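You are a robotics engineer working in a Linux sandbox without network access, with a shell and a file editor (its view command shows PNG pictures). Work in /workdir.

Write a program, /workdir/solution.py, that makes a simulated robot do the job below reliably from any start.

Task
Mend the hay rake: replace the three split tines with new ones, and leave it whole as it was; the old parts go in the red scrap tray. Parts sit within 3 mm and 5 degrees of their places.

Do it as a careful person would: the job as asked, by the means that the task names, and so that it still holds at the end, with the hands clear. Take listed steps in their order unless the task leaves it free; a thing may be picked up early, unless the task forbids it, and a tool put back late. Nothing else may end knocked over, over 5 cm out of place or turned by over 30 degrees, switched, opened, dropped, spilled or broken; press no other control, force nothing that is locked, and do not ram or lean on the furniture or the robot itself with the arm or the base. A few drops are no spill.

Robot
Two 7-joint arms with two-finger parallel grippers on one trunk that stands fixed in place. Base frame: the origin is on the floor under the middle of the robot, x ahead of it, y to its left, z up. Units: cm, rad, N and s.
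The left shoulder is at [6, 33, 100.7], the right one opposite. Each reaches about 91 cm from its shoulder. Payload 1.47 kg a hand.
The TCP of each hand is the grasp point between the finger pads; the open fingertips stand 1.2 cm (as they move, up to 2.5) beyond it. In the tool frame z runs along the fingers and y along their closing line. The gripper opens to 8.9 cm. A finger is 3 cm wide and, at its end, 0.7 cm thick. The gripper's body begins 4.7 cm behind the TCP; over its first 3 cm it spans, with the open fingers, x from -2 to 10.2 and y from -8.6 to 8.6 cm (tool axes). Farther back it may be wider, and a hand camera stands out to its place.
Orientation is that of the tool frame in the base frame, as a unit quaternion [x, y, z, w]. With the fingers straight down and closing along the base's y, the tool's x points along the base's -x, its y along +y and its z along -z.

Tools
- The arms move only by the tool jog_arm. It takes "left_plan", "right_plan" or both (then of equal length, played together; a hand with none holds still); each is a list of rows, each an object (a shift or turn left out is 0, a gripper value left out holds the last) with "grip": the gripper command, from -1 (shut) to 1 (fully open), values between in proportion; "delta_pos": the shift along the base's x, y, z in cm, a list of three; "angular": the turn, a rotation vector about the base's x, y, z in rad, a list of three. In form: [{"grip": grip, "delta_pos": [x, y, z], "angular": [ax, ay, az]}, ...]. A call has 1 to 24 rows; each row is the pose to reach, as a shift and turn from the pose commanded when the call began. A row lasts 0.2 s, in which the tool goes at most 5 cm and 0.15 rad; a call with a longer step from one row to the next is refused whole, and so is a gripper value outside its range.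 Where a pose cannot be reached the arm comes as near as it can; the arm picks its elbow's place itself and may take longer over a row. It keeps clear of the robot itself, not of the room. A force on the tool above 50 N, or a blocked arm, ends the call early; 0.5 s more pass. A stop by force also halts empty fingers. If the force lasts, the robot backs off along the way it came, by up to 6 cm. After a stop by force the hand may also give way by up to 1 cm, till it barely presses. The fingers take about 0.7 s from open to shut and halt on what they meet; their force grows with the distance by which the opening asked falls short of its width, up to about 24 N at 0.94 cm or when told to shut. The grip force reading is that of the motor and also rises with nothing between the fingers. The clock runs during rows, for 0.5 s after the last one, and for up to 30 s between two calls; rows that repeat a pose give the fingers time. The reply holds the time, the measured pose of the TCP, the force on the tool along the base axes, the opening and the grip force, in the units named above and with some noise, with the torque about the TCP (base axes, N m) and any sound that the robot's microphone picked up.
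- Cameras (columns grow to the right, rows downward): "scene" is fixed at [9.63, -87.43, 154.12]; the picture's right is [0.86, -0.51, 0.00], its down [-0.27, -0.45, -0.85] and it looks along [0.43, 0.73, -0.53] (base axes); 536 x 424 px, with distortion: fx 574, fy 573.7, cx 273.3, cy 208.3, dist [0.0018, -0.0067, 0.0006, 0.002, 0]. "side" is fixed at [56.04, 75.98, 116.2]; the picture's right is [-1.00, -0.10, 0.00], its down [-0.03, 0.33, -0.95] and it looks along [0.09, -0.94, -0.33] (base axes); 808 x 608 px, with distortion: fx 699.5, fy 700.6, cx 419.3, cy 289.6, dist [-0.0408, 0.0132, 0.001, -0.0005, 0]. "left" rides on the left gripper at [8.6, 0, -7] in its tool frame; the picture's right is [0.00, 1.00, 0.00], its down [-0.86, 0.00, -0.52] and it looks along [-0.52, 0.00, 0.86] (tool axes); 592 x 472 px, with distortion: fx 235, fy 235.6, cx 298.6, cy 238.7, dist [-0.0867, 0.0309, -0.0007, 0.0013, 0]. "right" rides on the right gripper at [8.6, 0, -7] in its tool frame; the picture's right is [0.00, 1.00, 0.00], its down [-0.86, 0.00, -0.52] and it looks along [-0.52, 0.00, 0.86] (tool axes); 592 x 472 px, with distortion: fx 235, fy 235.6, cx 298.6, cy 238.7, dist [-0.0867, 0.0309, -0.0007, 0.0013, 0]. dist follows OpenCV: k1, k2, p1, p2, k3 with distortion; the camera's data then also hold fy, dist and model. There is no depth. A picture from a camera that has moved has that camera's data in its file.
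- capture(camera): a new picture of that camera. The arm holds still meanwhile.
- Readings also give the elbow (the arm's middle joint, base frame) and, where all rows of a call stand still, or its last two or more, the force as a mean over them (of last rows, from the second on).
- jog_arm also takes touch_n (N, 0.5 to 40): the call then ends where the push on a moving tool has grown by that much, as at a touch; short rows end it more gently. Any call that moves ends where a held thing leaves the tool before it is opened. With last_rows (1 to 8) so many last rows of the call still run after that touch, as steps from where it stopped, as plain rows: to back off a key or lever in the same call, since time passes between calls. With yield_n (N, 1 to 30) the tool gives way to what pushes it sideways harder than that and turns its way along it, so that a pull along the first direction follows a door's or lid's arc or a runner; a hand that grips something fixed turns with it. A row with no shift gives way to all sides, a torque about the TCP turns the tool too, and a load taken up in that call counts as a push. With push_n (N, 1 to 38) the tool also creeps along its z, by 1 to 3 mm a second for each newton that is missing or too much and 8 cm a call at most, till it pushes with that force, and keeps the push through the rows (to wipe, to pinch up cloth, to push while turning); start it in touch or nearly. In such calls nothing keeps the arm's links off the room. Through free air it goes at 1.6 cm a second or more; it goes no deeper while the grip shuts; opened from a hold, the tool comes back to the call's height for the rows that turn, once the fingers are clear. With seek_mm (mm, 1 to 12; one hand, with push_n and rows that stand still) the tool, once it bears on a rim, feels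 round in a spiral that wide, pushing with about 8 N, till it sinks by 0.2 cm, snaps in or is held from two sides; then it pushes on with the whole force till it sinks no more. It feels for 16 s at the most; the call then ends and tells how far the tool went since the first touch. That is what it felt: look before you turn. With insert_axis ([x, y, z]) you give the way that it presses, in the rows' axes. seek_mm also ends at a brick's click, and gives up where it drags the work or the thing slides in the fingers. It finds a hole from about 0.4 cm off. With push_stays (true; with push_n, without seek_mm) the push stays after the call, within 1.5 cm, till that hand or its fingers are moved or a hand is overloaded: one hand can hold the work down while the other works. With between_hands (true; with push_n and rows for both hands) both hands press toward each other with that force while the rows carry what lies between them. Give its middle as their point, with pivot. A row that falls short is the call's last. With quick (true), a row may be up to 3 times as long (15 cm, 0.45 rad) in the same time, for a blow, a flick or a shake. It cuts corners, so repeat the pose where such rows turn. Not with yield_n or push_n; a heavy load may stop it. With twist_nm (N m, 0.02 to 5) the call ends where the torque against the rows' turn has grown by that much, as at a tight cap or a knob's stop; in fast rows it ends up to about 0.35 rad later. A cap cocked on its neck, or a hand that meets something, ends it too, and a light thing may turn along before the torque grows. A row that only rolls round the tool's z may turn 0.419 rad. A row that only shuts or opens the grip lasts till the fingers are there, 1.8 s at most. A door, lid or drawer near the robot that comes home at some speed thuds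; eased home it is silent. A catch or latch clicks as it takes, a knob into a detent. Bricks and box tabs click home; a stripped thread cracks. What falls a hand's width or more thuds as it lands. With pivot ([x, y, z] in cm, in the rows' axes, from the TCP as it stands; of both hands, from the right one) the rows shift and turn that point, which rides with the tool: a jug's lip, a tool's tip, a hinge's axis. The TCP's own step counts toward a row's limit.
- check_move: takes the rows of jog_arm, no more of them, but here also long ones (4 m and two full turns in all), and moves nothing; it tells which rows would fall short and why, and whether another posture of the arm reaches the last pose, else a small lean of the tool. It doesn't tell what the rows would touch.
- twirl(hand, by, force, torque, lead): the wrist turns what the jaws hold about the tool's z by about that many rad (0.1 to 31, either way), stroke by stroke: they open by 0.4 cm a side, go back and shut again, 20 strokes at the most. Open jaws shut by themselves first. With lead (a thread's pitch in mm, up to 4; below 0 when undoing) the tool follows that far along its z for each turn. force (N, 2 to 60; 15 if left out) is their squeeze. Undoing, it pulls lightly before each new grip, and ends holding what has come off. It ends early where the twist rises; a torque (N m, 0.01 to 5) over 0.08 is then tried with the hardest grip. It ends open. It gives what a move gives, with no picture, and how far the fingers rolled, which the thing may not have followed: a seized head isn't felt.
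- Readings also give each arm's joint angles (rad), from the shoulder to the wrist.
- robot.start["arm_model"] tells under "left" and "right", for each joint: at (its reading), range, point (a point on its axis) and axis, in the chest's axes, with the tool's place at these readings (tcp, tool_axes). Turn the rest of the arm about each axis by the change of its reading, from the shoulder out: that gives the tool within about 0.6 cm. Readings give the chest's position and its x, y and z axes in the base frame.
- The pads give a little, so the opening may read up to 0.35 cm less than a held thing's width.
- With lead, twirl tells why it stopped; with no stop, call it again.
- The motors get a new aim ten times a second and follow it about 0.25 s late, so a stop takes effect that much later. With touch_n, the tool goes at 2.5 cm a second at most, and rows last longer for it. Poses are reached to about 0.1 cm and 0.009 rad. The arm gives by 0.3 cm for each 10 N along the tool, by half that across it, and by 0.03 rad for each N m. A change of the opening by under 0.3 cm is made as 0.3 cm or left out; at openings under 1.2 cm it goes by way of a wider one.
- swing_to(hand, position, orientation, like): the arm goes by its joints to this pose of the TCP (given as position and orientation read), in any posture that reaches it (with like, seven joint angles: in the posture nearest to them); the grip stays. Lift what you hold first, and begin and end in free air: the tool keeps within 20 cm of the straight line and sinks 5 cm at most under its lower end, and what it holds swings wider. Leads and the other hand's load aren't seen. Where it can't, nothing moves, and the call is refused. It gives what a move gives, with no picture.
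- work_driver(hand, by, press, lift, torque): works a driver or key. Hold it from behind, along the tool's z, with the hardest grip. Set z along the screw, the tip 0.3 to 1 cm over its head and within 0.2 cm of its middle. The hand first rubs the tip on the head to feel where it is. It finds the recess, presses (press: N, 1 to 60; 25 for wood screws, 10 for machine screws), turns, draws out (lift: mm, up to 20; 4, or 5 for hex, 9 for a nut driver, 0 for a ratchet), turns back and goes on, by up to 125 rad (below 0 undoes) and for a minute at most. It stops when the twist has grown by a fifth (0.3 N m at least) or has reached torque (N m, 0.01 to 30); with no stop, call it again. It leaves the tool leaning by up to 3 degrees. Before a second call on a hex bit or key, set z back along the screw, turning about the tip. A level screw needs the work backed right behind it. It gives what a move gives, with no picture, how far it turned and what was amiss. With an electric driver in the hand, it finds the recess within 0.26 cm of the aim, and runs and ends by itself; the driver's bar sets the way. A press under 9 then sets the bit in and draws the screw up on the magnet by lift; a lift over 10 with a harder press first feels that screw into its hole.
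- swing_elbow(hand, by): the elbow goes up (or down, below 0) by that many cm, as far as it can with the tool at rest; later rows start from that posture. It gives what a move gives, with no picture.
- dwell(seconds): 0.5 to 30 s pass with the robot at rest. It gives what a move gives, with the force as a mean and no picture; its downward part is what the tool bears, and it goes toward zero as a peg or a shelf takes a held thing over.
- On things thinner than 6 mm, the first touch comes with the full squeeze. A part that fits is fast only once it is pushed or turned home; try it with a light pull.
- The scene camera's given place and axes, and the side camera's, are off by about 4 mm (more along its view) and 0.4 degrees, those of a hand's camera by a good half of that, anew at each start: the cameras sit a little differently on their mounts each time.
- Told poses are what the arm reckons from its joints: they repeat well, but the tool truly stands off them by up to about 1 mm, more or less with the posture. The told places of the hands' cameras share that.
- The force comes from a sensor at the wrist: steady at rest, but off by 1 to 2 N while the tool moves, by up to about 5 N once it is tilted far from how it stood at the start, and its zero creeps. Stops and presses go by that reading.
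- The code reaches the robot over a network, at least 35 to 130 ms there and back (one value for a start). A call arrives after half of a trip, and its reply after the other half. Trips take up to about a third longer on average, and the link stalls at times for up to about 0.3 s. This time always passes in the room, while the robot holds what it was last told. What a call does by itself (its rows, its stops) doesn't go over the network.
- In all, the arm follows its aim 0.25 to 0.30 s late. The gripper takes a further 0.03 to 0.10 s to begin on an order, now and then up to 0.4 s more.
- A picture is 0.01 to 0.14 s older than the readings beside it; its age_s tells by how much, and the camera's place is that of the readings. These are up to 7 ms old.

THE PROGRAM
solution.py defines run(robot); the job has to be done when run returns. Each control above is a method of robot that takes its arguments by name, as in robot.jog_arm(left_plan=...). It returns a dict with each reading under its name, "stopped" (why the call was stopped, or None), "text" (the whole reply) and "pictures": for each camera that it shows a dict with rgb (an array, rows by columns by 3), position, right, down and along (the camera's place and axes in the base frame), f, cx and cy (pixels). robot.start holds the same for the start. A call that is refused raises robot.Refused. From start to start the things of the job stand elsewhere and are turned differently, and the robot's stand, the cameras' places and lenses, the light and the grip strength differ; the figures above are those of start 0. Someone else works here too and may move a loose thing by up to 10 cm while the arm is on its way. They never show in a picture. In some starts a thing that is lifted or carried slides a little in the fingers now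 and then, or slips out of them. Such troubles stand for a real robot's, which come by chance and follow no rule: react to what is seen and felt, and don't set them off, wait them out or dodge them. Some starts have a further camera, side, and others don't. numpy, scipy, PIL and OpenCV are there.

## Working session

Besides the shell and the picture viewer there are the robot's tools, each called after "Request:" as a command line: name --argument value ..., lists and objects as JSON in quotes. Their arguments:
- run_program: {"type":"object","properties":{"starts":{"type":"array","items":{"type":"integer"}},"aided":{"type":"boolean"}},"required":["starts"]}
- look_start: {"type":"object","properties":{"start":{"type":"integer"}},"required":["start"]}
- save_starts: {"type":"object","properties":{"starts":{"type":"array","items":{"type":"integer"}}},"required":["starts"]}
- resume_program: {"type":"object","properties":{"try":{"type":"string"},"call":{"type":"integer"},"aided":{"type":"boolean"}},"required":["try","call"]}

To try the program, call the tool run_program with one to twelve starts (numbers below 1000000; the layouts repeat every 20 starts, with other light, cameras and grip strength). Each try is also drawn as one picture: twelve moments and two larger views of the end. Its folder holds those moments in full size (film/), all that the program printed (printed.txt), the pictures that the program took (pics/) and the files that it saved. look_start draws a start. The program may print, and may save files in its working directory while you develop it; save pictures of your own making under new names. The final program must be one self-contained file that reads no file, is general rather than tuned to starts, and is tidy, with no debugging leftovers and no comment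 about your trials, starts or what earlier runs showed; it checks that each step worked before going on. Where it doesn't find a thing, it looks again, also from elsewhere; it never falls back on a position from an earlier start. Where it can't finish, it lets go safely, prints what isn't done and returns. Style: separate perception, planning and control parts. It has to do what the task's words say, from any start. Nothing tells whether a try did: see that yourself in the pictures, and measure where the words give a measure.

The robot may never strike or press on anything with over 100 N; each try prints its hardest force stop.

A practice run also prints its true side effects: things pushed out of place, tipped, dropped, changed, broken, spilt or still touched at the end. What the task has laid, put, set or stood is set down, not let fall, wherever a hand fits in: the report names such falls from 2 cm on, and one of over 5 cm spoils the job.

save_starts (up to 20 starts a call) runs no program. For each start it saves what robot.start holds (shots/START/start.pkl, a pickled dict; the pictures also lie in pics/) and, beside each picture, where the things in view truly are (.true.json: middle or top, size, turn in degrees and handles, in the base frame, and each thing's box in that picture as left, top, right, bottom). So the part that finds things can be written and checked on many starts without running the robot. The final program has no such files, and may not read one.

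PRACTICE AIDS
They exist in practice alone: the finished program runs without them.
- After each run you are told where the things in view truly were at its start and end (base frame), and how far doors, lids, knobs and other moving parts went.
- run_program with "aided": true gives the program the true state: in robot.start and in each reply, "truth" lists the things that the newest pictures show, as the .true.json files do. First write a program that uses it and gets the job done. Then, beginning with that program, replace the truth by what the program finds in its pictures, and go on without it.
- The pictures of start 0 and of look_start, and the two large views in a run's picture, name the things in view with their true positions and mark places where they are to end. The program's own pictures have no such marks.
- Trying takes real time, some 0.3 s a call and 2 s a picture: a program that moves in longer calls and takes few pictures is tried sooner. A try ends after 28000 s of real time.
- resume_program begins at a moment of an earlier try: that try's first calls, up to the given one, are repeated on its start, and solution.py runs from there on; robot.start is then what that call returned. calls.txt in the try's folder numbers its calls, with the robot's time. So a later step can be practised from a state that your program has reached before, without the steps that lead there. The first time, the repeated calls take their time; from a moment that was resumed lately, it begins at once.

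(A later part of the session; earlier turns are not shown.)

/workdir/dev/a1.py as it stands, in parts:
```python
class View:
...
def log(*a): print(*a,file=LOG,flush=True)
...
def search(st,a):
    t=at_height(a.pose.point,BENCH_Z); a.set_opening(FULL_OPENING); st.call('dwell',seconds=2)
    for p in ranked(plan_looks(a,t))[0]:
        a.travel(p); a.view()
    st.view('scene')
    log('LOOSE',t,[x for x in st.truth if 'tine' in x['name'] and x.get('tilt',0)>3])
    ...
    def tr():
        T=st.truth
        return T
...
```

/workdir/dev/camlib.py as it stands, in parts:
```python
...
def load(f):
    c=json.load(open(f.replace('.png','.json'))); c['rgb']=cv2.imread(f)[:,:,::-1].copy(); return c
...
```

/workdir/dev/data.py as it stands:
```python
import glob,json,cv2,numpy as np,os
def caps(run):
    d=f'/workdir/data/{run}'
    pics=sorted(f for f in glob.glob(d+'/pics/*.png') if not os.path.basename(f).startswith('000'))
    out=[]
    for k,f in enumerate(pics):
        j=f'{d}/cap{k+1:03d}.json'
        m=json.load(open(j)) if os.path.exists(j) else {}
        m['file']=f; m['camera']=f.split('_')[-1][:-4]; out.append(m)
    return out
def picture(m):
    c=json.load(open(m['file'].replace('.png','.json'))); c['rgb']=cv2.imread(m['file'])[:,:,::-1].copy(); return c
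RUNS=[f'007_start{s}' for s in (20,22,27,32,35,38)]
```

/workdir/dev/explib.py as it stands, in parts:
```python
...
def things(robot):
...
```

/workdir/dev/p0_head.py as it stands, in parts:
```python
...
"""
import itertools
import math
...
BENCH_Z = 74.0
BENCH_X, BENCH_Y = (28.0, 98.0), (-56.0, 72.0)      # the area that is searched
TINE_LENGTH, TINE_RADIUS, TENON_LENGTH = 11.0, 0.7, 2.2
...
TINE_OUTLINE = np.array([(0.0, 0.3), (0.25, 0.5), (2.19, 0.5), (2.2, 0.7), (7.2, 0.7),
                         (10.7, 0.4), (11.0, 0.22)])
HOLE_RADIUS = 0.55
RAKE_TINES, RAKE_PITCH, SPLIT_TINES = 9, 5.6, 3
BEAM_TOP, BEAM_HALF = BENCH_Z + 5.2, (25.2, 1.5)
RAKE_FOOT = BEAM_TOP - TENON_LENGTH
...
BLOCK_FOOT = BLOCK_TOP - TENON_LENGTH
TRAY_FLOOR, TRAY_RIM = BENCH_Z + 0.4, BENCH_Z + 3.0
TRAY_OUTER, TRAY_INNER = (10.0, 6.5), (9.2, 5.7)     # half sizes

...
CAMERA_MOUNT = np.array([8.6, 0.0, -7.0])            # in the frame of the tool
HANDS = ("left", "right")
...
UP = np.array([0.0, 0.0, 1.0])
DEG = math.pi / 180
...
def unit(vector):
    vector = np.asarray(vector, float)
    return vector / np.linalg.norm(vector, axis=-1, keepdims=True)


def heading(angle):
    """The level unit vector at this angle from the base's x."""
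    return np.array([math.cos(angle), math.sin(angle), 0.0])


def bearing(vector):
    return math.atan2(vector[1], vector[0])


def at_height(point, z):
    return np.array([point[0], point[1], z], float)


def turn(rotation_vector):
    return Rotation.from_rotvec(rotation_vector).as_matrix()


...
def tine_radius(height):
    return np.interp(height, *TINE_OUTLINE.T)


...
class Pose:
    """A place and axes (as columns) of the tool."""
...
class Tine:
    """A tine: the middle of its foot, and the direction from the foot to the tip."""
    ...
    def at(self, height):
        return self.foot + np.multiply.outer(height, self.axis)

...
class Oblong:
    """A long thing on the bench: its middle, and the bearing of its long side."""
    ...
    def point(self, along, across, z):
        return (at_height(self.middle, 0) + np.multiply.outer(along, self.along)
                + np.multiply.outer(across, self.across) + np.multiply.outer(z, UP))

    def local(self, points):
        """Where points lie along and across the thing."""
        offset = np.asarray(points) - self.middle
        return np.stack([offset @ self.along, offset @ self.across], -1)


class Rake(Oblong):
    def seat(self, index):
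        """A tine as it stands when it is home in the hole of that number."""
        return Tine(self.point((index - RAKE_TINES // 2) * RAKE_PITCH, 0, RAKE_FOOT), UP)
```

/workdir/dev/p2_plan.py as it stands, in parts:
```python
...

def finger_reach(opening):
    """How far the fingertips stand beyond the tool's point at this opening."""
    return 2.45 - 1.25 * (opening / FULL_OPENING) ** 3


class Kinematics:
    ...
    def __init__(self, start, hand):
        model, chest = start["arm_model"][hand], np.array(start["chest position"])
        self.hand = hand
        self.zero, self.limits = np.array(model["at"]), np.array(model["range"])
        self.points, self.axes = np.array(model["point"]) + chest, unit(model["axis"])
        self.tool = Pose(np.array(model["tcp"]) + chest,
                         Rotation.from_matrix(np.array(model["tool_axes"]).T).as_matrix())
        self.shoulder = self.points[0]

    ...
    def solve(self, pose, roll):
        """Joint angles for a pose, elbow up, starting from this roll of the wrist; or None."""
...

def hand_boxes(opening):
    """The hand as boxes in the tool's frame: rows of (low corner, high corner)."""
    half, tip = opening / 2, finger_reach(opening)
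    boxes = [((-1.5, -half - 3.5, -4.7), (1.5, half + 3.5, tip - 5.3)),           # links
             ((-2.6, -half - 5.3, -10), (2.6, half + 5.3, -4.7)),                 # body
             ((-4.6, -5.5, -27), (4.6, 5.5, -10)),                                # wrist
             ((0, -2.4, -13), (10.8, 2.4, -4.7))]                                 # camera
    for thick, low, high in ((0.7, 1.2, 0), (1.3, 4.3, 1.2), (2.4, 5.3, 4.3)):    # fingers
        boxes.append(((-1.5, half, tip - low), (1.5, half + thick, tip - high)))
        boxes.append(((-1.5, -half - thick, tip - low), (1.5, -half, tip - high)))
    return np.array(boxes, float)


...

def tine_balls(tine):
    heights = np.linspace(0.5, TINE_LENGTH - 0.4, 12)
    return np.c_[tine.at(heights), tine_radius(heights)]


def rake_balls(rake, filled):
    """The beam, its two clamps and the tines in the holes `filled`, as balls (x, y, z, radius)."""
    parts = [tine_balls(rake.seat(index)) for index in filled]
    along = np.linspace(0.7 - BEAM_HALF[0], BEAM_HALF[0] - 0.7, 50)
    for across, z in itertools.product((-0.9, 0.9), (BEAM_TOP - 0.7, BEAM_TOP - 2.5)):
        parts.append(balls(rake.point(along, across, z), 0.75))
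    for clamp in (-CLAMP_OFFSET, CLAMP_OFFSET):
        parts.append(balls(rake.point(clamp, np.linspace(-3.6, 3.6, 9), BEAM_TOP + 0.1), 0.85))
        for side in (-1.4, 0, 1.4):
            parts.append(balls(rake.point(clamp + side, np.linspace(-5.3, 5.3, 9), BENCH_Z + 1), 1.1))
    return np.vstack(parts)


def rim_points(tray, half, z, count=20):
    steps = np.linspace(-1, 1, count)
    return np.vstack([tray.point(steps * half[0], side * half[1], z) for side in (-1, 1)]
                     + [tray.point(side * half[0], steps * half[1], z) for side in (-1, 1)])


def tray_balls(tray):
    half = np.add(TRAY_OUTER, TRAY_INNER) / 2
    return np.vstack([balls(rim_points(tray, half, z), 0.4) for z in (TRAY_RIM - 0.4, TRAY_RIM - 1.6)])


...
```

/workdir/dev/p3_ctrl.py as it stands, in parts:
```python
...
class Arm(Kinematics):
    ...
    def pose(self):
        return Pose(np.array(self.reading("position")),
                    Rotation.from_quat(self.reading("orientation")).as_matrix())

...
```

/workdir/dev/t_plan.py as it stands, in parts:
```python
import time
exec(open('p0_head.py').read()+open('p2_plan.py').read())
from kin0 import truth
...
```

View /workdir/view/m.png

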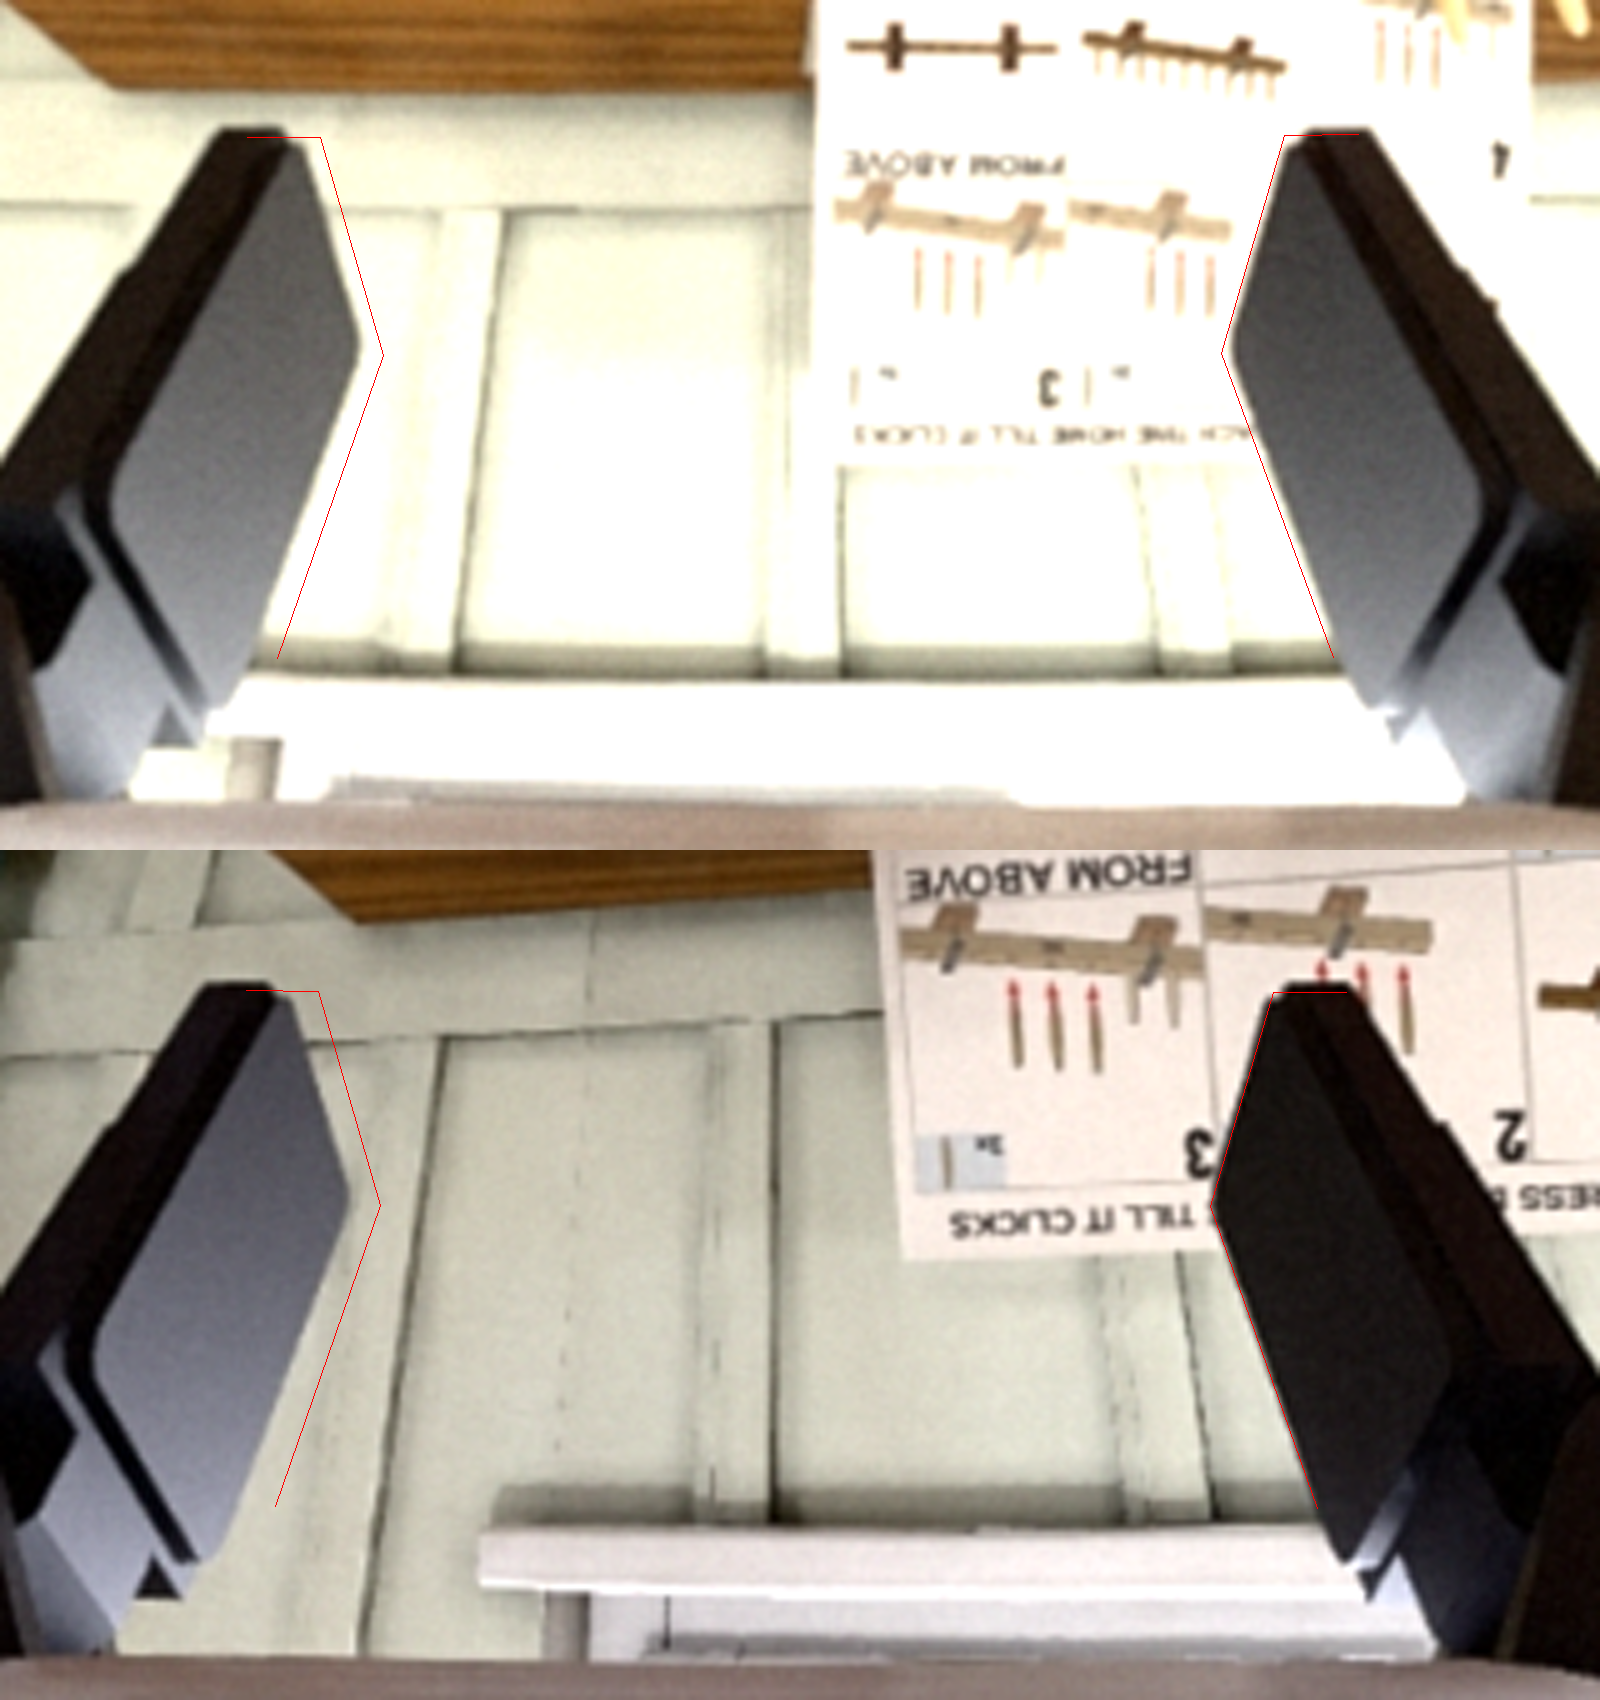

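```bash
cd /workdir/dev; python - <<'E'
import re
h=open('p0_head.py').read(); p=open('p2_plan.py').read()
# move the hand's shape and the ball models to the head
def cut(src,name):
    m=re.search(r'^def %s\(.*?(?=^\S)'%name,src[0:],re.S|re.M)
    m=re.search(r'^def %s\(.*?\n\n\n'%name,src,re.S|re.M); return src.replace(m.group(0),''),m.group(0)
add=''
for n in ('finger_reach','hand_boxes','balls','tine_balls','rake_balls','rim_points','tray_balls'):
    p,t=cut(p,n); add+=t
open('p0_head.py','w').write(h.rstrip()+'\n\n\n'+add.rstrip()+'\n\n'); open('p2_plan.py','w').write(p)
E
cat > p1_see.py <<'E'

# ---------------------------------------------------------------------------------- perception

# The outline of a finger as its own hand's camera sees it, in the frame of the tool and with y
# counted from the pad: (one end of an edge, its other end, a direction out of the finger).
FINGER_EDGES = np.array([[(1.5, 0.42, 1.28), (1.5, 0.82, 1.28), (0, 0, 1)],
                         [(1.1, 0.1, 1.2), (-1.0, 0.1, 1.2), (0, 0, 1)],
                         [(-1.5, 0.1, 0.7), (-1.5, 0.1, -1.6), (-1, 0, 0)],
                         [(1.5, 0.93, 1.0), (1.5, 0.93, -0.2), (0, 1, 0)]])


class View:
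    """A picture from a hand's camera, with the means to measure in it."""

    def __init__(self, picture, pose, opening, mount_error=np.zeros(3)):
        self.pose, self.opening = pose, opening
        self.origin = np.array(picture["position"]) + pose.axes @ mount_error
        self.axes = np.array([picture["right"], picture["down"], picture["along"]]).T
        self.lens = np.array([[picture["f"], 0, picture["cx"]],
                              [0, picture.get("fy", picture["f"]), picture["cy"]], [0, 0, 1]])
        self.distortion = np.array(picture.get("dist", np.zeros(5)), float)
        red, green, blue = cv2.split(cv2.GaussianBlur(np.float32(picture["rgb"]), (0, 0), 0.8))
        total = red + green + blue + 150
        yellow = np.maximum(20 * (2 * green - red - blue) / total, -1.0)
        # In each of these two maps a tine of that kind is about 1 above what is around it.
        self.pale = yellow + 0.8 * np.log(green + 20)
        self.dark = -1.8 * np.log(red + 20)
        self.red = (red - 2 * green + blue) / (total - 120)
        self.colours = (self.pale, self.dark, 8 * (green - blue) / total)
        self.free = self.past_hand()

    def pixels(self, points):
        """Rows and columns of points; far outside the picture for those that it cannot show."""
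        x, y, depth = np.moveaxis((points - self.origin) @ self.axes, -1, 0)
        ahead = 2 * depth > np.hypot(x, y)
        x, y = x / np.where(ahead, depth, np.inf), y / np.where(ahead, depth, np.inf)
        k1, k2, p1, p2, k3 = self.distortion
        r2 = x * x + y * y
        gain = 1 + r2 * (k1 + r2 * (k2 + r2 * k3)) + 2 * (p1 * y + p2 * x)
        column = self.lens[0, 0] * (x * gain + p2 * r2) + self.lens[0, 2]
        row = self.lens[1, 1] * (y * gain + p1 * r2) + self.lens[1, 2]
        return np.where(ahead, [row, column], -1000.0)

    def rays(self, rows, columns):
        pixels = np.stack([columns, rows], -1).astype(float)
        flat = cv2.undistortPoints(pixels.reshape(-1, 1, 2), self.lens, self.distortion)
        return np.insert(flat.reshape(pixels.shape), 2, 1.0, axis=-1) @ self.axes.T

    def past_hand(self):
        """Which pixels look past the camera's own hand."""
        height, width = self.pale.shape
        rays = self.rays(*np.mgrid[2:height:4, 2:width:4]) @ self.pose.axes
        ends = (hand_boxes(self.opening)[1:, :, None, None] - CAMERA_MOUNT) / (rays + 1e-9)
        enter, leave = ends.min(1).max(-1), ends.max(1).min(-1)
        hidden = cv2.dilate(np.uint8(((enter < leave) & (leave > 0)).any(0)), np.ones((2, 2)))
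        return cv2.resize(hidden, (width, height), interpolation=cv2.INTER_NEAREST) == 0

    def without(self, things):
        """The same view, with what these balls cover left out."""
        other, covered = copy.copy(self), np.zeros(self.free.shape, np.uint8)
        sight = unit(things[:, :3] - self.origin)
        first = unit(np.cross(sight, self.axes[:, 0]))
        angles = np.arange(8)[:, None, None] * math.pi / 4
        rims = things[:, :3] + things[:, 3:] * (np.cos(angles) * first
                                                + np.sin(angles) * np.cross(sight, first))
        for rim in self.pixels(rims)[::-1].T:
            if rim.min() > -1000:
                cv2.fillConvexPoly(covered, np.int32(rim.round()), 1)
        other.free = self.free & (covered == 0)
        return other

    def read(self, image, points):
        """An image's values at points of the room; NaN where they are not in sight."""
        pixels = self.pixels(points)
        values = ndimage.map_coordinates(image, pixels, order=1)
        return np.where(ndimage.map_coordinates(self.free, pixels, order=0), values, np.nan)

    def pixel_size(self, points):
        return np.linalg.norm(points - self.origin, axis=-1) / self.lens[0, 0]

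    def edges(self, points, outward, reach):
        """How far outward of each point the clearest edge lies, and how strong it is."""
        size = self.pixel_size(points)[:, None]
        steps = np.linspace(-1, 1, 25)
        offsets = steps * (reach + 2.5 * size)
        inner, outer = (points[:, None] + (offsets + side * size)[..., None] * outward[:, None]
                        for side in (-1, 1))
        jump = np.sqrt(sum((self.read(image, inner) - self.read(image, outer)) ** 2
                           for image in self.colours))
        unseen = np.isnan(jump[:, 6:19]).any(1)
        jump = np.nan_to_num(jump)
        best = (jump * (1 - 0.5 * steps ** 2)).argmax(1)[:, None]
        strength = np.take_along_axis(jump, best, 1)
        near = np.abs(offsets - np.take_along_axis(offsets, best, 1)) < 2 * size
        weights = near * np.maximum(jump - 0.7 * strength, 1e-9)
        return (offsets * weights).sum(1) / weights.sum(1), np.where(unseen, np.nan, strength[:, 0])


def fit_outline(views, outline, spread, reaches=(0.5, 0.3, 0.1, 0.0)):
    """Changes a model until its outline lies on the edges in the pictures.

    `outline(view, change)` gives points of the outline and the directions out of it, and `spread`
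    how large each number of the change is likely to be. Returns the change, and the share of the
    outline in sight that then lies on an edge.
    """
    spread, change = np.array(spread), np.zeros(len(spread))
    for reach in reaches:
        parts = []
        for view in views:
            points, outward = outline(view, change)
            gaps, strength = view.edges(points, outward, reach)
            slopes = [((outline(view, change + 0.01 * step)[0] - points) * outward).sum(1) / 0.01
                      for step in np.diag(spread)]
            parts.append(np.c_[strength, (np.array([gaps, *slopes]) / view.pixel_size(points)).T])
        rows = np.vstack(parts)
        rows = rows[~np.isnan(rows[:, 0])]
        trust, gaps, slopes = np.clip(4 * rows[:, 0] - 0.4, 0, 1), rows[:, 1], rows[:, 2:]
        step, scale = np.zeros(len(spread)), 0.8 + 5 * reach
        for _ in range(6):
            weighted = slopes.T * trust / (1 + ((gaps - slopes @ step) / scale) ** 2) ** 2
            step = np.linalg.solve(weighted @ slopes + np.eye(len(spread)),
                                   weighted @ gaps - change / spread)
        change = change + step * spread
    return change, (trust * (np.abs(gaps - slopes @ step) < 1.3)).sum() / (len(rows) + 3)


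def find_mount_error(views):
    """How far the camera sits from its given place, judged by the open fingers in its pictures."""
    def outline(view, change):
        edges = FINGER_EDGES + np.outer([1, 1, 0], [0, view.opening / 2, 0])
        start, end, out = np.moveaxis(np.vstack([edges, edges * [1, -1, 1]]), 1, 0)
        points = np.linspace(start, end, 5) - change
        normals = unit(np.cross(end - start, points - CAMERA_MOUNT))
        normals *= np.sign((normals * out).sum(-1, keepdims=True))
        return (view.pose.point + points.reshape(-1, 3) @ view.pose.axes.T,
                normals.reshape(-1, 3) @ view.pose.axes.T)

    whole = [copy.copy(view) for view in views]
    for view in whole:
        view.free = np.ones_like(view.free)
    error, support = fit_outline(whole, outline, [0.2] * 3)
    return error if support > 0.5 else np.zeros(3)


def tine_outline(view, tine, lowest=0.0, highest=TINE_LENGTH):
    """Points on the outline of a tine between two heights, and the directions out of it."""
    heights = np.r_[0.6:2.0:0.4, 2.7:10.6:0.6]
    heights = heights[(heights > lowest) & (heights < highest)]
    side = unit(np.cross(tine.axis, tine.foot - view.origin))
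    outward = [np.tile(sign * side, (len(heights), 1)) for sign in (-1, 1)]
    points = [tine.at(heights) + tine_radius(heights)[:, None] * out for out in outward]
    rings = TINE_OUTLINE[TINE_OUTLINE[:, 0] >= lowest]
    angles = np.array([[-50], [-25], [0], [25], [50]]) * DEG
    for end, sign in ((lowest, -1), (TINE_LENGTH, 1))[:1 + (highest == TINE_LENGTH)]:
        out = sign * np.cos(angles) * unit(np.cross(tine.at(end) - view.origin, side)) + np.sin(angles) * side
        radial = unit(out - np.outer(out @ tine.axis, tine.axis) + 1e-6 * side)
        corners = tine.at(rings[:, 0])[:, None] + rings[:, 1, None, None] * radial
        points.append(corners[(corners * out).sum(-1).argmax(0), np.arange(len(out))])
        outward.append(out)
    return np.vstack(points), np.vstack(outward)


def tine_contrast(views, feet, axes, split, lowest):
    """For many guesses at once, how clearly a tine shows there: 1 is clear, 0 not at all."""
    heights = np.linspace(lowest + 0.8, TINE_LENGTH - 0.6, 7)[:, None, None]
    beside = tine_radius(heights) + 0.55
    total, count = 0.0, 3.0
    for view in views:
        image = view.dark if split else view.pale
        middles = feet + heights * axes
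        side = unit(np.cross(axes, feet - view.origin))
        inside = view.read(image, middles)
        outside = np.fmax(view.read(image, middles + beside * side), view.read(image, middles - beside * side))
        tips = feet + TINE_LENGTH * axes
        beyond = view.read(image, tips + 0.9 * unit(np.cross(tips - view.origin, side)))
        contrast = np.clip(np.vstack([inside - outside, inside[-1:] - beyond]) / 0.7, -0.5, 1)
        total, count = total + np.nansum(contrast, 0), count + np.isfinite(contrast).sum(0)
    return total / count


def grid(x_range, y_range, step, z):
    x, y = np.meshgrid(np.arange(*x_range, step), np.arange(*y_range, step), indexing="ij")
    return np.stack([x, y, np.full_like(x, z)], -1)


def standing_map(views, feet, split):
    return tine_contrast(views, feet.reshape(-1, 3), UP, split, 3.4).reshape(feet.shape[:2])


def best_row(scores, feet, offsets, angles):
    """The row of places, at these offsets along a line, with the best mean score: (score, row)."""
    step, best = feet[1, 0, 0] - feet[0, 0, 0], (-math.inf, None)
    for angle in angles:
        total = 0
        for dx, dy, _ in np.outer(offsets, heading(angle)) / step:
            total = total + cv2.warpAffine(scores, np.array([[1, 0, -dy], [0, 1, -dx]]), scores.shape[::-1])
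        place = np.unravel_index(total.argmax(), total.shape)
        if total[place] / len(offsets) > best[0]:
            best = (total[place] / len(offsets), Oblong(at_height(feet[place], 0), angle))
    return best


def fit_rake(views, rake, filled, spread=(0.5, 0.5, 0.02)):
    """The rake moved onto the outlines of the tines in the holes `filled`, and how well it fits."""
    def moved(change):
        return Rake(rake.middle + [change[0], change[1], 0], rake.angle + change[2])

    def outline(view, change):
        parts = [tine_outline(view, moved(change).seat(index), TENON_LENGTH) for index in filled]
        return [np.vstack(part) for part in zip(*parts)]

    change, support = fit_outline(views, outline, spread)
    return moved(change), support


def find_rake(views):
    """The rake, as a row of nine standing tines; or None."""
    feet = grid(BENCH_X, BENCH_Y, 0.4, RAKE_FOOT)
    scores = np.maximum(standing_map(views, feet, False), standing_map(views, feet, True))
    offsets = (np.arange(RAKE_TINES) - RAKE_TINES // 2) * RAKE_PITCH
    score, row = best_row(scores, feet, offsets, np.arange(50, 130, 0.75) * DEG)
    rake, support = fit_rake(views, Rake(row.middle, row.angle), range(RAKE_TINES))
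    return rake, score, support
E
python - <<'E'
s=open('/workdir/dev/p0_head.py').read()
s=s.replace('import itertools','import copy\nimport itertools')
old=s[s.index('    boxes = [((-1.5, -half - 3.5'):s.index('    for thick, low, high')]
new='''    boxes = [((0, -2.4, -13), (10.8, 2.4, -4.7)),                                 # camera
             ((-4.6, -5.5, -27), (4.6, 5.5, -10)),                                # wrist
             ((-2.6, -half - 5.3, -10), (2.6, half + 5.3, -4.7)),                 # body
             ((-1.5, -half - 3.5, -4.7), (1.5, half + 3.5, tip - 5.3))]           # links
'''
open('/workdir/dev/p0_head.py','w').write(s.replace(old,new))
E
cat > lib.py <<'E'
import pickle,time,sys
from data import *
exec(''.join(open('/workdir/dev/'+f).read() for f in ('p0_head.py','p1_see.py','p2_plan.py')))
def pose_of(r,h): return Pose(np.array(r[h+'_position']),Rotation.from_quat(r[h+'_orientation']).as_matrix())
def mk(m,err=None):
    h=m['camera']; p=picture(m); v=View(p,pose_of(m['readings'],h),m['readings'][h+'_grip_width'],np.zeros(3) if err is None else err[h]); v.rgb=p['rgb']; return v
def startview(s,h):
    st=pickle.load(open(f'/workdir/shots/{s}/start.pkl','rb')); v=View(st['pictures'][h],pose_of(st,h),st[h+'_grip_width']); v.rgb=st['pictures'][h]['rgb']; return v
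def true_rake(T):
    rk=np.array(sorted({tuple(t['centre']) for t in T if 'tine' in t['name'] and t['centre'][2]>82},key=lambda c:c[1]))
    d=np.polyfit(np.arange(9),rk,1)[0]
    return Rake(at_height(rk.mean(0),0),bearing(d))
def draw(v,pts,k=3,crop=None,mask=False):
    im=v.rgb[:,:,::-1].copy()
    if mask: im[~v.free]=im[~v.free]//2+np.uint8([100,0,0])
    im=cv2.resize(im,None,fx=k,fy=k,interpolation=cv2.INTER_CUBIC)
    for P,col in zip(pts,((0,0,255),(0,255,0),(255,0,0),(255,0,255),(0,255,255),(255,255,0))*9):
        for r,c in v.pixels(np.reshape(P,(-1,3))).T: cv2.circle(im,(int((c+.5)*k),int((r+.5)*k)),1,col,-1)
    if crop is not None:
        r,c=(v.pixels(np.array(crop[0]))*k).astype(int); w,h=crop[1:]
        im=cv2.warpAffine(im,np.float32([[1,0,w//2-c],[0,1,h//2-r]]),(w,h))
    return im
def sheet(ims,cols,name='m'):
    ims=list(ims)
    while len(ims)%cols: ims.append(np.zeros_like(ims[0]))
    cv2.imwrite(f'/workdir/view/{name}.png',np.vstack([np.hstack(ims[i:i+cols]) for i in range(0,len(ims),cols)]))
np.set_printoptions(precision=2,suppress=True,linewidth=200)
E
cat > t1.py <<'E'
from lib import *
import lib
res=[];E=[]
orig=lib.fit_outline
def spy(views,outline,spread,**k):
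    ch,su=orig(views,outline,spread,**k)
    for v in views:
        p,o=outline(v,ch); g,s=v.edges(p,o,0.1); p0,_=outline(v,ch*0)
        res.append(g+((p-p0)*o).sum(1))
    spy.su=su
    return ch,su
lib.fit_outline=spy
for s in range(20):
    for h in HANDS:
        e=find_mount_error([startview(s,h)]); E.append([*e,spy.su])
E=np.array(E); print(E.mean(0),E.std(0),E[:,3].min())
r=np.array(res).reshape(-1,5,2,4); print(np.median(r.mean(2),0)); print(r.mean((0,2)))
for run in RUNS:
    C=caps(run)
    print(run,[ (find_mount_error([mk(C[i])]),round(spy.su,2)) for i in (0,2,1,3)])
C=caps(RUNS[0]); sheet([draw(mk(C[i]),[],1,mask=True) for i in (0,4,6,9,26,29)],3)
E
python t1.py
```

```text
[ 0.21  0.05 -0.03  0.9 ] [0.2  0.13 0.25 0.05] 0.7441860465116279
[[-0.13  0.01  0.04 -0.14]
 [-0.14  0.    0.04 -0.14]
 [-0.14  0.01  0.04 -0.14]
 [-0.13 -0.    0.03 -0.14]
 [-0.13  0.01  0.04 -0.15]]
[[-0.14  0.01  0.04 -0.14]
 [-0.14  0.01  0.05 -0.14]
 [-0.14  0.01  0.05 -0.14]
 [-0.14  0.01  0.05 -0.14]
 [-0.14  0.01  0.04 -0.14]]
007_start20 [(array([ 0.19,  0.03, -0.14]), np.float64(0.93)), (array([ 0.16,  0.03, -0.12]), np.float64(0.93)), (array([-0.01,  0.06,  0.03]), np.float64(0.86)), (array([-0.05,  0.06,  0.05]), np.float64(0.93))]
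007_start22 [(array([ 0.08, -0.1 ,  0.08]), np.float64(0.93)), (array([ 0.07, -0.08,  0.06]), np.float64(0.93)), (array([-0.06,  0.16,  0.06]), np.float64(0.93)), (array([ 0.01,  0.22, -0.01]), np.float64(0.91))]
007_start27 [(array([0.44, 0.25, 0.2 ]), np.float64(0.91)), (array([0.39, 0.23, 0.18]), np.float64(0.93)), (array([ 0.37,  0.18, -0.1 ]), np.float64(0.93)), (array([ 0.29,  0.19, -0.08]), np.float64(0.84))]
007_start32 [(array([ 0.39,  0.18, -0.36]), np.float64(0.93)), (array([ 0.42,  0.15, -0.36]), np.float64(0.91)), (array([0.34, 0.14, 0.07]), np.float64(0.93)), (array([0.3 , 0.17, 0.09]), np.float64(0.93))]
007_start35 [(array([0.13, 0.37, 0.04]), np.float64(0.93)), (array([0.1 , 0.39, 0.06]), np.float64(0.93)), (array([ 0.14, -0.04, -0.25]), np.float64(0.93)), (array([ 0.14, -0.01, -0.21]), np.float64(0.81))]
007_start38 [(array([ 0.3 , -0.14, -0.22]), np.float64(0.93)), (array([ 0.29, -0.17, -0.22]), np.float64(0.88)), (array([ 0.44, -0.11, -0.24]), np.float64(0.77)), (array([ 0.44, -0.14, -0.27]), np.float64(0.72))]
```

View /workdir/view/m.png

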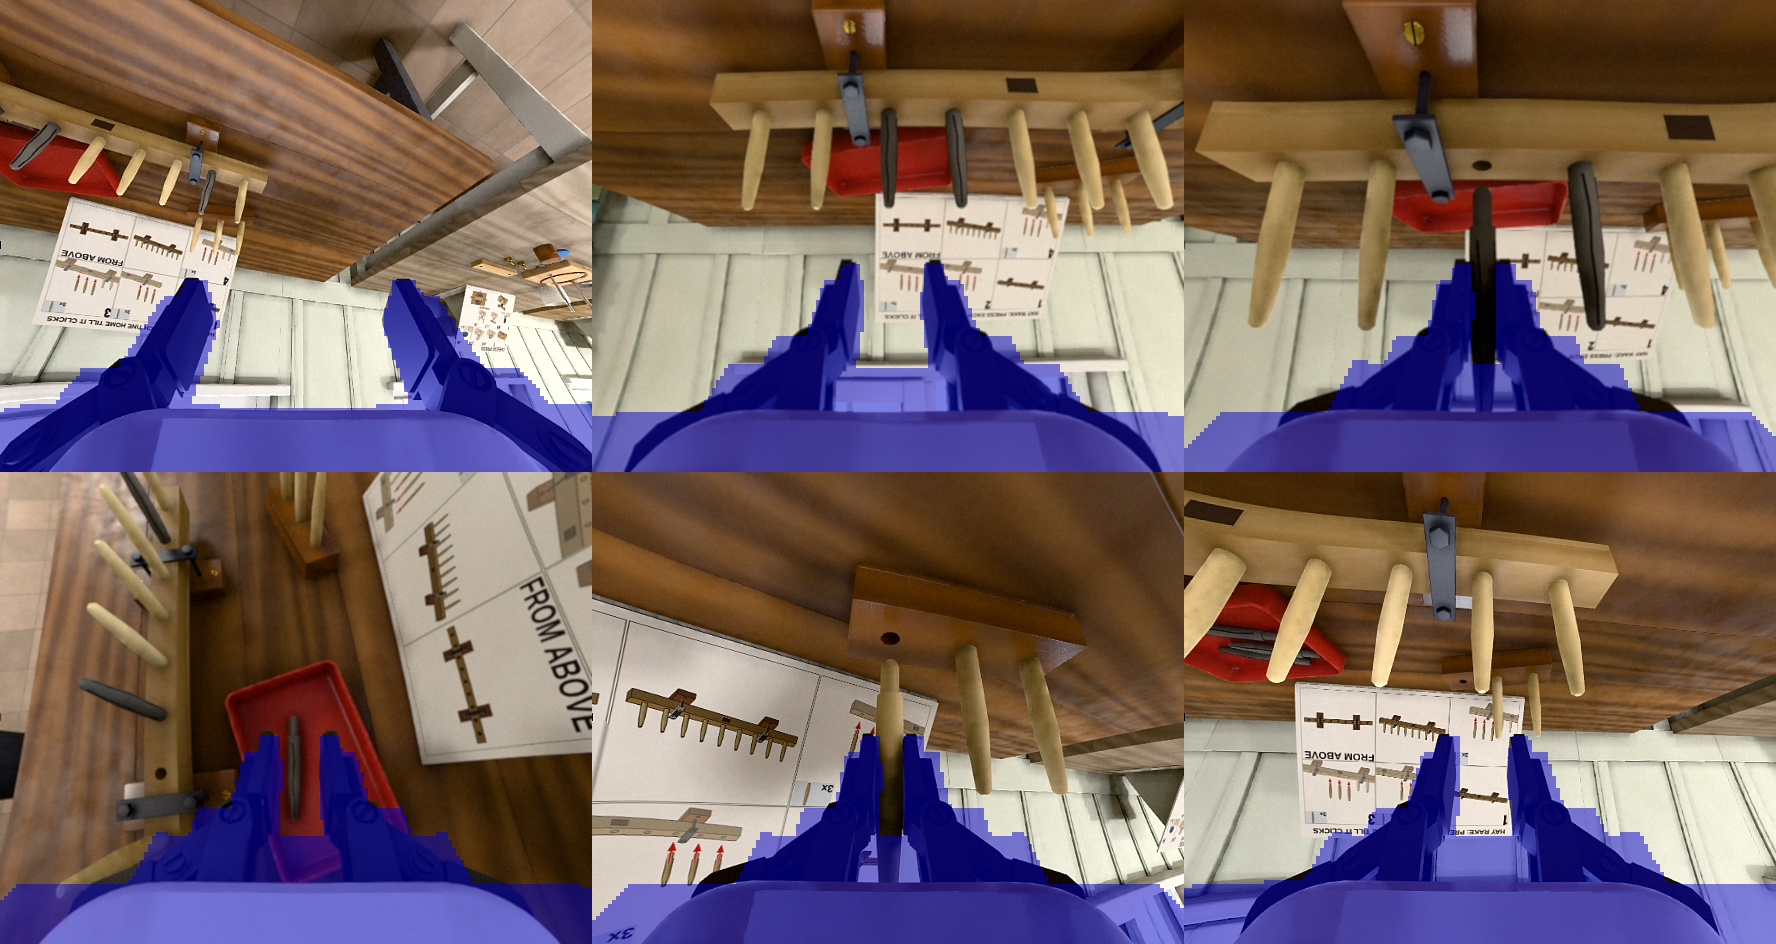

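```bash
cd /workdir/dev; python - <<'E'
s=open('p1_see.py').read()
a=s.index('FINGER_EDGES = '); b=s.index('class View')
s=s[:a]+'''FINGER_EDGES = np.array([[(1.36, 0.4, 1.23), (1.36, 0.75, 1.23), (0, 0, 1)],
                         [(1.0, 0.1, 1.21), (-1.0, 0.1, 1.21), (0, 0, 1)],
                         [(-1.5, 0.06, 0.7), (-1.5, 0.06, -1.6), (-1, 0, 0)],
                         [(1.36, 0.86, 1.0), (1.36, 0.86, -0.2), (0, 1, 0)]])


'''+s[b:]
s=s.replace("np.ones((2, 2))","np.ones((3, 3))")
open('p1_see.py','w').write(s)
E
python t1.py | head -3
cat > t2.py <<'E'
from lib import *
for run in RUNS:
    C=caps(run); tr=true_rake(C[0]['truth']+C[1]['truth']+C[2]['truth'])
    err={h:find_mount_error([mk(m) for m in C[:4] if m['camera']==h]) for h in HANDS}
    for h,idx in (('left',(29,37,45)),('right',(5,11,17))):
        out=[]
        for k,i in zip(idx,(7,3,2) if h=='left' else (2,3,7)):
            v=mk(C[k]); have=[j for j in range(9) if abs(j-i)<=1 and any(np.linalg.norm(tr.seat(j).middle-t['centre'])<0.12 for t in C[k]['truth'] if 'tine' in t['name'])]
            def outline(view,ch):
                parts=[tine_outline(view,Tine(tr.seat(j).foot-view.pose.axes@ch,UP),2.2) for j in have]
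                return [np.vstack(p) for p in zip(*parts)]
            out.append(fit_outline([v],outline,[.3]*3)[0]-err[h])
        print(run,h,err[h],'| diff',*out)
    t=time.time(); V=[mk(m,err) for m in C[:4]]; r,sc,su=find_rake(V); print('   rake',r.middle-tr.middle,round((r.angle-tr.angle)/DEG,2),round(sc,2),round(su,2),round(time.time()-t,1))
E
python t2.py
```

```text
[ 0.01  0.05 -0.01  0.93] [0.21 0.13 0.25 0.01] 0.9069767441860465
[[ 0.    0.    0.   -0.01]
 [ 0.   -0.01  0.   -0.01]
007_start20 left [-0.04  0.04 -0.11] | diff [0.01 0.08 0.07] [-0.06  0.05  0.06] [-0.09  0.05  0.08]
007_start20 right [-0.22  0.07  0.05] | diff [-0.07  0.05  0.03] [-0.06  0.05 -0.12] [-0.03  0.07 -0.05]
   rake [-0.13 -0.1   0.  ] -0.24 0.79 0.93 1.4
007_start22 left [-0.13 -0.08  0.09] | diff [ 0.   -0.05  0.11] [-0.    0.03  0.23] [0.04 0.02 0.15]
007_start22 right [-0.26  0.16  0.08] | diff [ 0.11  0.07 -0.04] [ 0.11  0.04 -0.14] [ 0.07  0.07 -0.08]
   rake [0.01 0.04 0.  ] 0.02 0.72 0.96 1.3
007_start27 left [0.2  0.24 0.2 ] | diff [-0.07  0.1   0.06] [-0.05  0.04  0.07] [-0.11  0.04  0.11]
007_start27 right [ 0.16  0.19 -0.11] | diff [-0.04 -0.    0.02] [-0.12 -0.01 -0.19] [-0.09 -0.05  0.13]
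   rake [-0.16 -0.06  0.  ] -0.27 0.77 0.93 1.3
007_start32 left [ 0.24  0.16 -0.37] | diff [-0.06 -0.04  0.14] [-0.08 -0.02  0.37] [-0.04 -0.05  0.18]
007_start32 right [0.15 0.16 0.08] | diff [-0.01  0.01  0.04] [ 0.   -0.   -0.04] [-0.05 -0.01  0.01]
   rake [-0.07 -0.02  0.  ] -0.04 0.69 0.95 1.3
007_start35 left [-0.08  0.39  0.06] | diff [0.04 0.06 0.11] [0.12 0.02 0.09] [0.03 0.04 0.12]
007_start35 right [-0.06 -0.02 -0.21] | diff [-0.01  0.06  0.01] [-0.1   0.01 -0.03] [0.04 0.1  0.  ]
   rake [0.08 0.09 0.  ] -0.51 0.64 0.92 1.3
007_start38 left [ 0.1  -0.16 -0.21] | diff [-0.03  0.    0.18] [-0.05  0.04  0.32] [-0.02  0.04  0.15]
007_start38 right [ 0.22 -0.14 -0.31] | diff [-0.12 -0.04  0.05] [-0.14 -0.05  0.  ] [-0.15  0.02  0.05]
   rake [-0.05 -0.05  0.  ] 0.2 0.78 0.89 1.3
```

```bash
cd /workdir/dev; python - <<'E'
s=open('p1_see.py').read()
s=s.replace('''        # In each of these two maps a tine of that kind is about 1 above what is around it.
        self.pale = yellow + 0.8 * np.log(green + 20)
        self.dark = -1.8 * np.log(red + 20)
        self.red = (red - 2 * green + blue) / (total - 120)
        self.colours = (self.pale, self.dark, 8 * (green - blue) / total)
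        self.free = self.past_hand()
''','''        # In "pale" a sound tine, in "dark" a split one and in "red" the tray is about 1 above the rest.
        self.maps = {"pale": yellow + 0.8 * np.log(green + 20), "dark": -1.8 * np.log(red + 20),
                     "warm": 8 * (green - blue) / total,
                     "red": np.clip(8 * (red - 2 * green + blue) / total - 0.2, 0, 1)}
        self.free = self.past_hand(*red.shape)
''')
s=s.replace('''    def past_hand(self):
        """Which pixels look past the camera's own hand."""
        height, width = self.pale.shape
''','''    def past_hand(self, height, width):
        """Which pixels look past the camera's own hand."""
''')
s=s.replace('''    def read(self, image, points):
        """An image's values''','''    def read(self, name, points):
        """A map's values''').replace("map_coordinates(image, pixels","map_coordinates(self.maps[name], pixels")
s=s.replace("def edges(self, points, outward, reach):","def edges(self, points, outward, reach, names):")
s=s.replace('''        jump = np.sqrt(sum((self.read(image, inner) - self.read(image, outer)) ** 2
                           for image in self.colours))''','''        jump = np.sqrt(sum((self.read(name, inner) - self.read(name, outer)) ** 2 for name in names))''')
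s=s.replace("reaches=(0.5, 0.3, 0.1, 0.0)):",'reaches=(0.5, 0.3, 0.1, 0.0), names=("pale", "dark", "warm")):').replace("view.edges(points, outward, reach)","view.edges(points, outward, reach, names)")
s=s.replace('''    total, count = 0.0, 3.0
    for view in views:
        image = view.dark if split else view.pale
''','''    name, total, count = "dark" if split else "pale", 0.0, 3.0
    for view in views:
''').replace("view.read(image,","view.read(name,")
s=s.replace('''    return rake, score, support
''','''    return rake if score > 0.4 and support > 0.6 else None


def seat_states(views, rake):
    """What stands in each of the rake's holes: "sound", "split" or "nothing"."""
    feet = np.array([rake.seat(index).foot for index in range(RAKE_TINES)])
    scores = [tine_contrast(views, feet, UP, split, 3.4) for split in (False, True)]
    seat_states.scores = scores
    return [("sound", "split", "nothing")[np.argmax([*pair, 0.25])] for pair in zip(*scores)]


def fit_tine(views, tine, shifts, turns=(), lowest=0.0, highest=TINE_LENGTH, pivot=None):
    """A tine moved onto its outline by about these shifts and turns, and how well it then fits."""
    shifts, turns = np.reshape(shifts, (-1, 3)), np.reshape(turns, (-1, 3))
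    pivot = tine.middle if pivot is None else pivot

    def moved(change):
        rotation = turn(change[len(shifts):] @ turns)
        return Tine(pivot + rotation @ (tine.foot - pivot) + change[:len(shifts)] @ shifts,
                    rotation @ tine.axis, tine.split)

    change, support = fit_outline(views, lambda view, change: tine_outline(view, moved(change), lowest, highest),
                                  np.ones(len(shifts) + len(turns)))
    return moved(change), support


def find_spares(views, x_range=BENCH_X, y_range=BENCH_Y):
    """The new tines that stand in their block, the clearest first."""
    feet = grid(x_range, y_range, 0.3, BLOCK_FOOT)
    scores = standing_map(views, feet, False)
    peaks = (scores == ndimage.maximum_filter(scores, 9)) & (scores > 0.3)
    found = []
    for score, foot in sorted(zip(scores[peaks], feet[peaks].tolist()), reverse=True)[:10]:
        tine, support = fit_tine(views, Tine(np.array(foot), UP), 0.5 * np.eye(3)[:2], lowest=TENON_LENGTH)
        found.append((score, support, tine))
    return found


def find_tray(views):
    """The red tray; or None."""
    step = 0.5
    places = grid(BENCH_X, BENCH_Y, step, (BENCH_Z + TRAY_RIM) / 2)
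    votes = np.array([view.read("red", places) for view in views]) - 0.4
    votes = np.nansum(votes, 0) / np.maximum(np.isfinite(votes).sum(0), 1)
    best = (0, None)
    for angle in np.arange(0, 180, 5) * DEG:
        spread = Oblong(np.zeros(3), angle).local(grid((-12, 12.1), (-12, 12.1), step, 0))
        shape = np.float64((np.abs(spread) < TRAY_OUTER).all(-1))
        scores = cv2.filter2D(votes, -1, cv2.blur(shape, (5, 5)) / shape.sum())
        if scores.max() > best[0]:
            best = (scores.max(), Oblong(at_height(places.reshape(-1, 3)[scores.argmax()], 0), angle))
    score, rough = best
    if score < 0.15:
        return None

    def moved(change):
        return Oblong(rough.middle + [change[0], change[1], 0], rough.angle + change[2])

    def outline(view, change):
        tray, steps = moved(change), np.linspace(-0.85, 0.85, 12)
        rim, base, wider = (rim_points(tray, half, z, steps) for half, z in (
            (TRAY_OUTER, TRAY_RIM), (TRAY_BASE, BENCH_Z), (TRAY_OUTER, BENCH_Z)))
        outward = np.repeat([-tray.across, tray.across, -tray.along, tray.along], len(steps), 0)
        base = view.origin + (base - view.origin) * (view.origin[2] - TRAY_RIM) / (view.origin[2] - BENCH_Z)
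        return np.where(((base - rim) * outward).sum(1, keepdims=True) > 0, base, rim), outward

    change, support = fit_outline(views, outline, (2, 2, 0.2), (2.5, 1.5, 0.8, 0.4, 0.2), ("red",))
    find_tray.info = (score, support, outline, change)
    return moved(change)


def find_hole(views, near):
    """The mouth of an empty hole in the beam, near that point; or None."""
    places = grid(near[0] + np.array([-1, 1]), near[1] + np.array([-1, 1]), 0.1, BEAM_TOP).reshape(-1, 3)
    ring = np.array([heading(angle) for angle in np.arange(0, 360, 20) * DEG])
    contrast = np.hstack([view.read("dark", places[:, None] + 0.3 * ring)
                          - view.read("dark", places[:, None] + 0.85 * ring) for view in views])
    scores = np.nansum(np.minimum(contrast, 1), 1) / (np.isfinite(contrast).sum(1) + 2)
    rough = places[scores.argmax()]
    change, support = fit_outline(views, lambda view, change: (rough + [*change, 0] + HOLE_RADIUS * ring, ring),
                                  (0.3, 0.3), (0.3, 0.2, 0.1), ("dark",))
    find_hole.info = (scores.max(), support)
    return rough + [*change, 0] if scores.max() > 0.45 and support > 0.5 else None
''')
open('p1_see.py','w').write(s)
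s=open('p0_head.py').read()
s=s.replace('''def rim_points(tray, half, z, count=20):
    steps = np.linspace(-1, 1, count)
''','''def rim_points(tray, half, z, steps=np.linspace(-1, 1, 20)):
''').replace("TRAY_OUTER, TRAY_INNER = (10.0, 6.5), (9.2, 5.7)     # half sizes","TRAY_OUTER, TRAY_BASE, TRAY_INNER = (10.0, 6.5), (9.6, 6.1), (9.2, 5.7)     # half sizes")
open('p0_head.py','w').write(s)
E
cat > t3.py <<'E'
from lib import *
ims=[]
for run in RUNS:
    C=caps(run); T=C[0]['truth']+C[1]['truth']+C[2]['truth']; tr=true_rake(T)
    err={h:find_mount_error([mk(m) for m in C[:4] if m['camera']==h]) for h in HANDS}
    V=[mk(m,err) for m in C[:4]]; r=find_rake(V); st=seat_states(V,r); print(run,[x[:2] for x in st],np.max(seat_states.scores,0).min().round(2),np.min(seat_states.scores,0).max().round(2))
    rb=rake_balls(r,range(9))+[0,0,0,0.25]
    W=[v.without(rb) for v in V]
    sp=np.array(list({tuple(t['centre']) for t in T if t['name']=='ash tine' and t['centre'][2]<81}))
    def show(F): return ' '.join(f"{a:.2f}/{b:.2f}:{np.linalg.norm(sp-t.middle,axis=1).min():.2f}" for a,b,t in F)
    t=time.time(); print('  spares',show(find_spares(W)),round(time.time()-t,1))
    for i in (23,24,31,39): print('   ',i,show(find_spares([mk(C[i],err).without(rb)])))
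    tt=[t for t in T if 'top' in t][0]
    o=''
    for name,vs in [('s',W)]+[(i,[mk(C[i],err).without(rb)]) for i in (7,8,9,19,21)]:
        t=find_tray(vs); sc,su,ol,ch=find_tray.info
        o+=f" {name}:{(t.middle-tt['top'])[:2]} {((t.angle/DEG-tt['yaw']+90)%180-90):.1f} {sc:.2f}/{su:.2f}"
        if name in('s',19,21): v=vs[len(vs)//3]; ims.append(draw(v,[ol(v,ch)[0]],2,(t.point(0,0,76),560,520),True))
    print('  tray',o)
    o=''
    for k,i in zip((27,35,43),(7,3,2)):
        for j in (0,1):
            h=find_hole([mk(C[k+j],err)],r.seat(i).foot); o+=f" {(h-tr.seat(i).foot)[:2]} {find_hole.info[0]:.2f}/{find_hole.info[1]:.2f}"
    print('  hole',o)
sheet(ims[:9],3)
E
python t3.py
```

```text
007_start20 ['so', 'so', 'so', 'so', 'so', 'so', 'so', 'so', 'so'] 0.35 0.45
  spares 0.86/0.95:0.15 0.74/0.96:0.25 0.63/0.92:0.34 0.55/0.40:37.31 0.49/0.00:28.58 0.48/0.00:19.26 0.44/0.35:26.47 0.43/0.24:35.98 0.42/0.35:41.67 0.42/0.35:26.00 1.0
    23 0.73/0.88:0.20 0.73/0.88:0.20 0.73/0.88:0.21 0.73/0.88:0.21 0.73/0.88:0.21 0.73/0.88:0.21 0.73/0.93:0.15 0.73/0.93:0.16 0.73/0.88:0.22 0.73/0.90:0.22
    24 0.73/0.93:0.19 0.73/0.93:0.19 0.73/0.93:0.11 0.73/0.93:0.12 0.73/0.93:0.12 0.73/0.93:0.12 0.73/0.93:0.12 0.73/0.93:0.13 0.73/0.93:0.13 0.73/0.93:0.13
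    31 0.73/0.93:0.17 0.73/0.93:0.17 0.73/0.93:0.17 0.73/0.93:0.17 0.73/0.93:0.17 0.73/0.93:0.17 0.73/0.93:0.15 0.73/0.93:0.15 0.73/0.93:0.17 0.73/0.93:0.17
    39 0.73/0.93:0.13 0.73/0.93:0.13 0.73/0.93:0.13 0.73/0.93:0.13 0.73/0.93:0.13 0.73/0.93:0.13 0.73/0.93:0.14 0.73/0.93:0.14 0.73/0.93:0.14 0.73/0.93:0.14Traceback (most recent call last):
  File "/workdir/dev/t3.py", line 17, in <module>
    o+=f" {name}:{(t.middle-tt['top'])[:2]} {((t.angle/DEG-tt['yaw']+90)%180-90):.1f} {sc:.2f}/{su:.2f}"
                   ^^^^^^^^
AttributeError: 'NoneType' object has no attribute 'middle'
```

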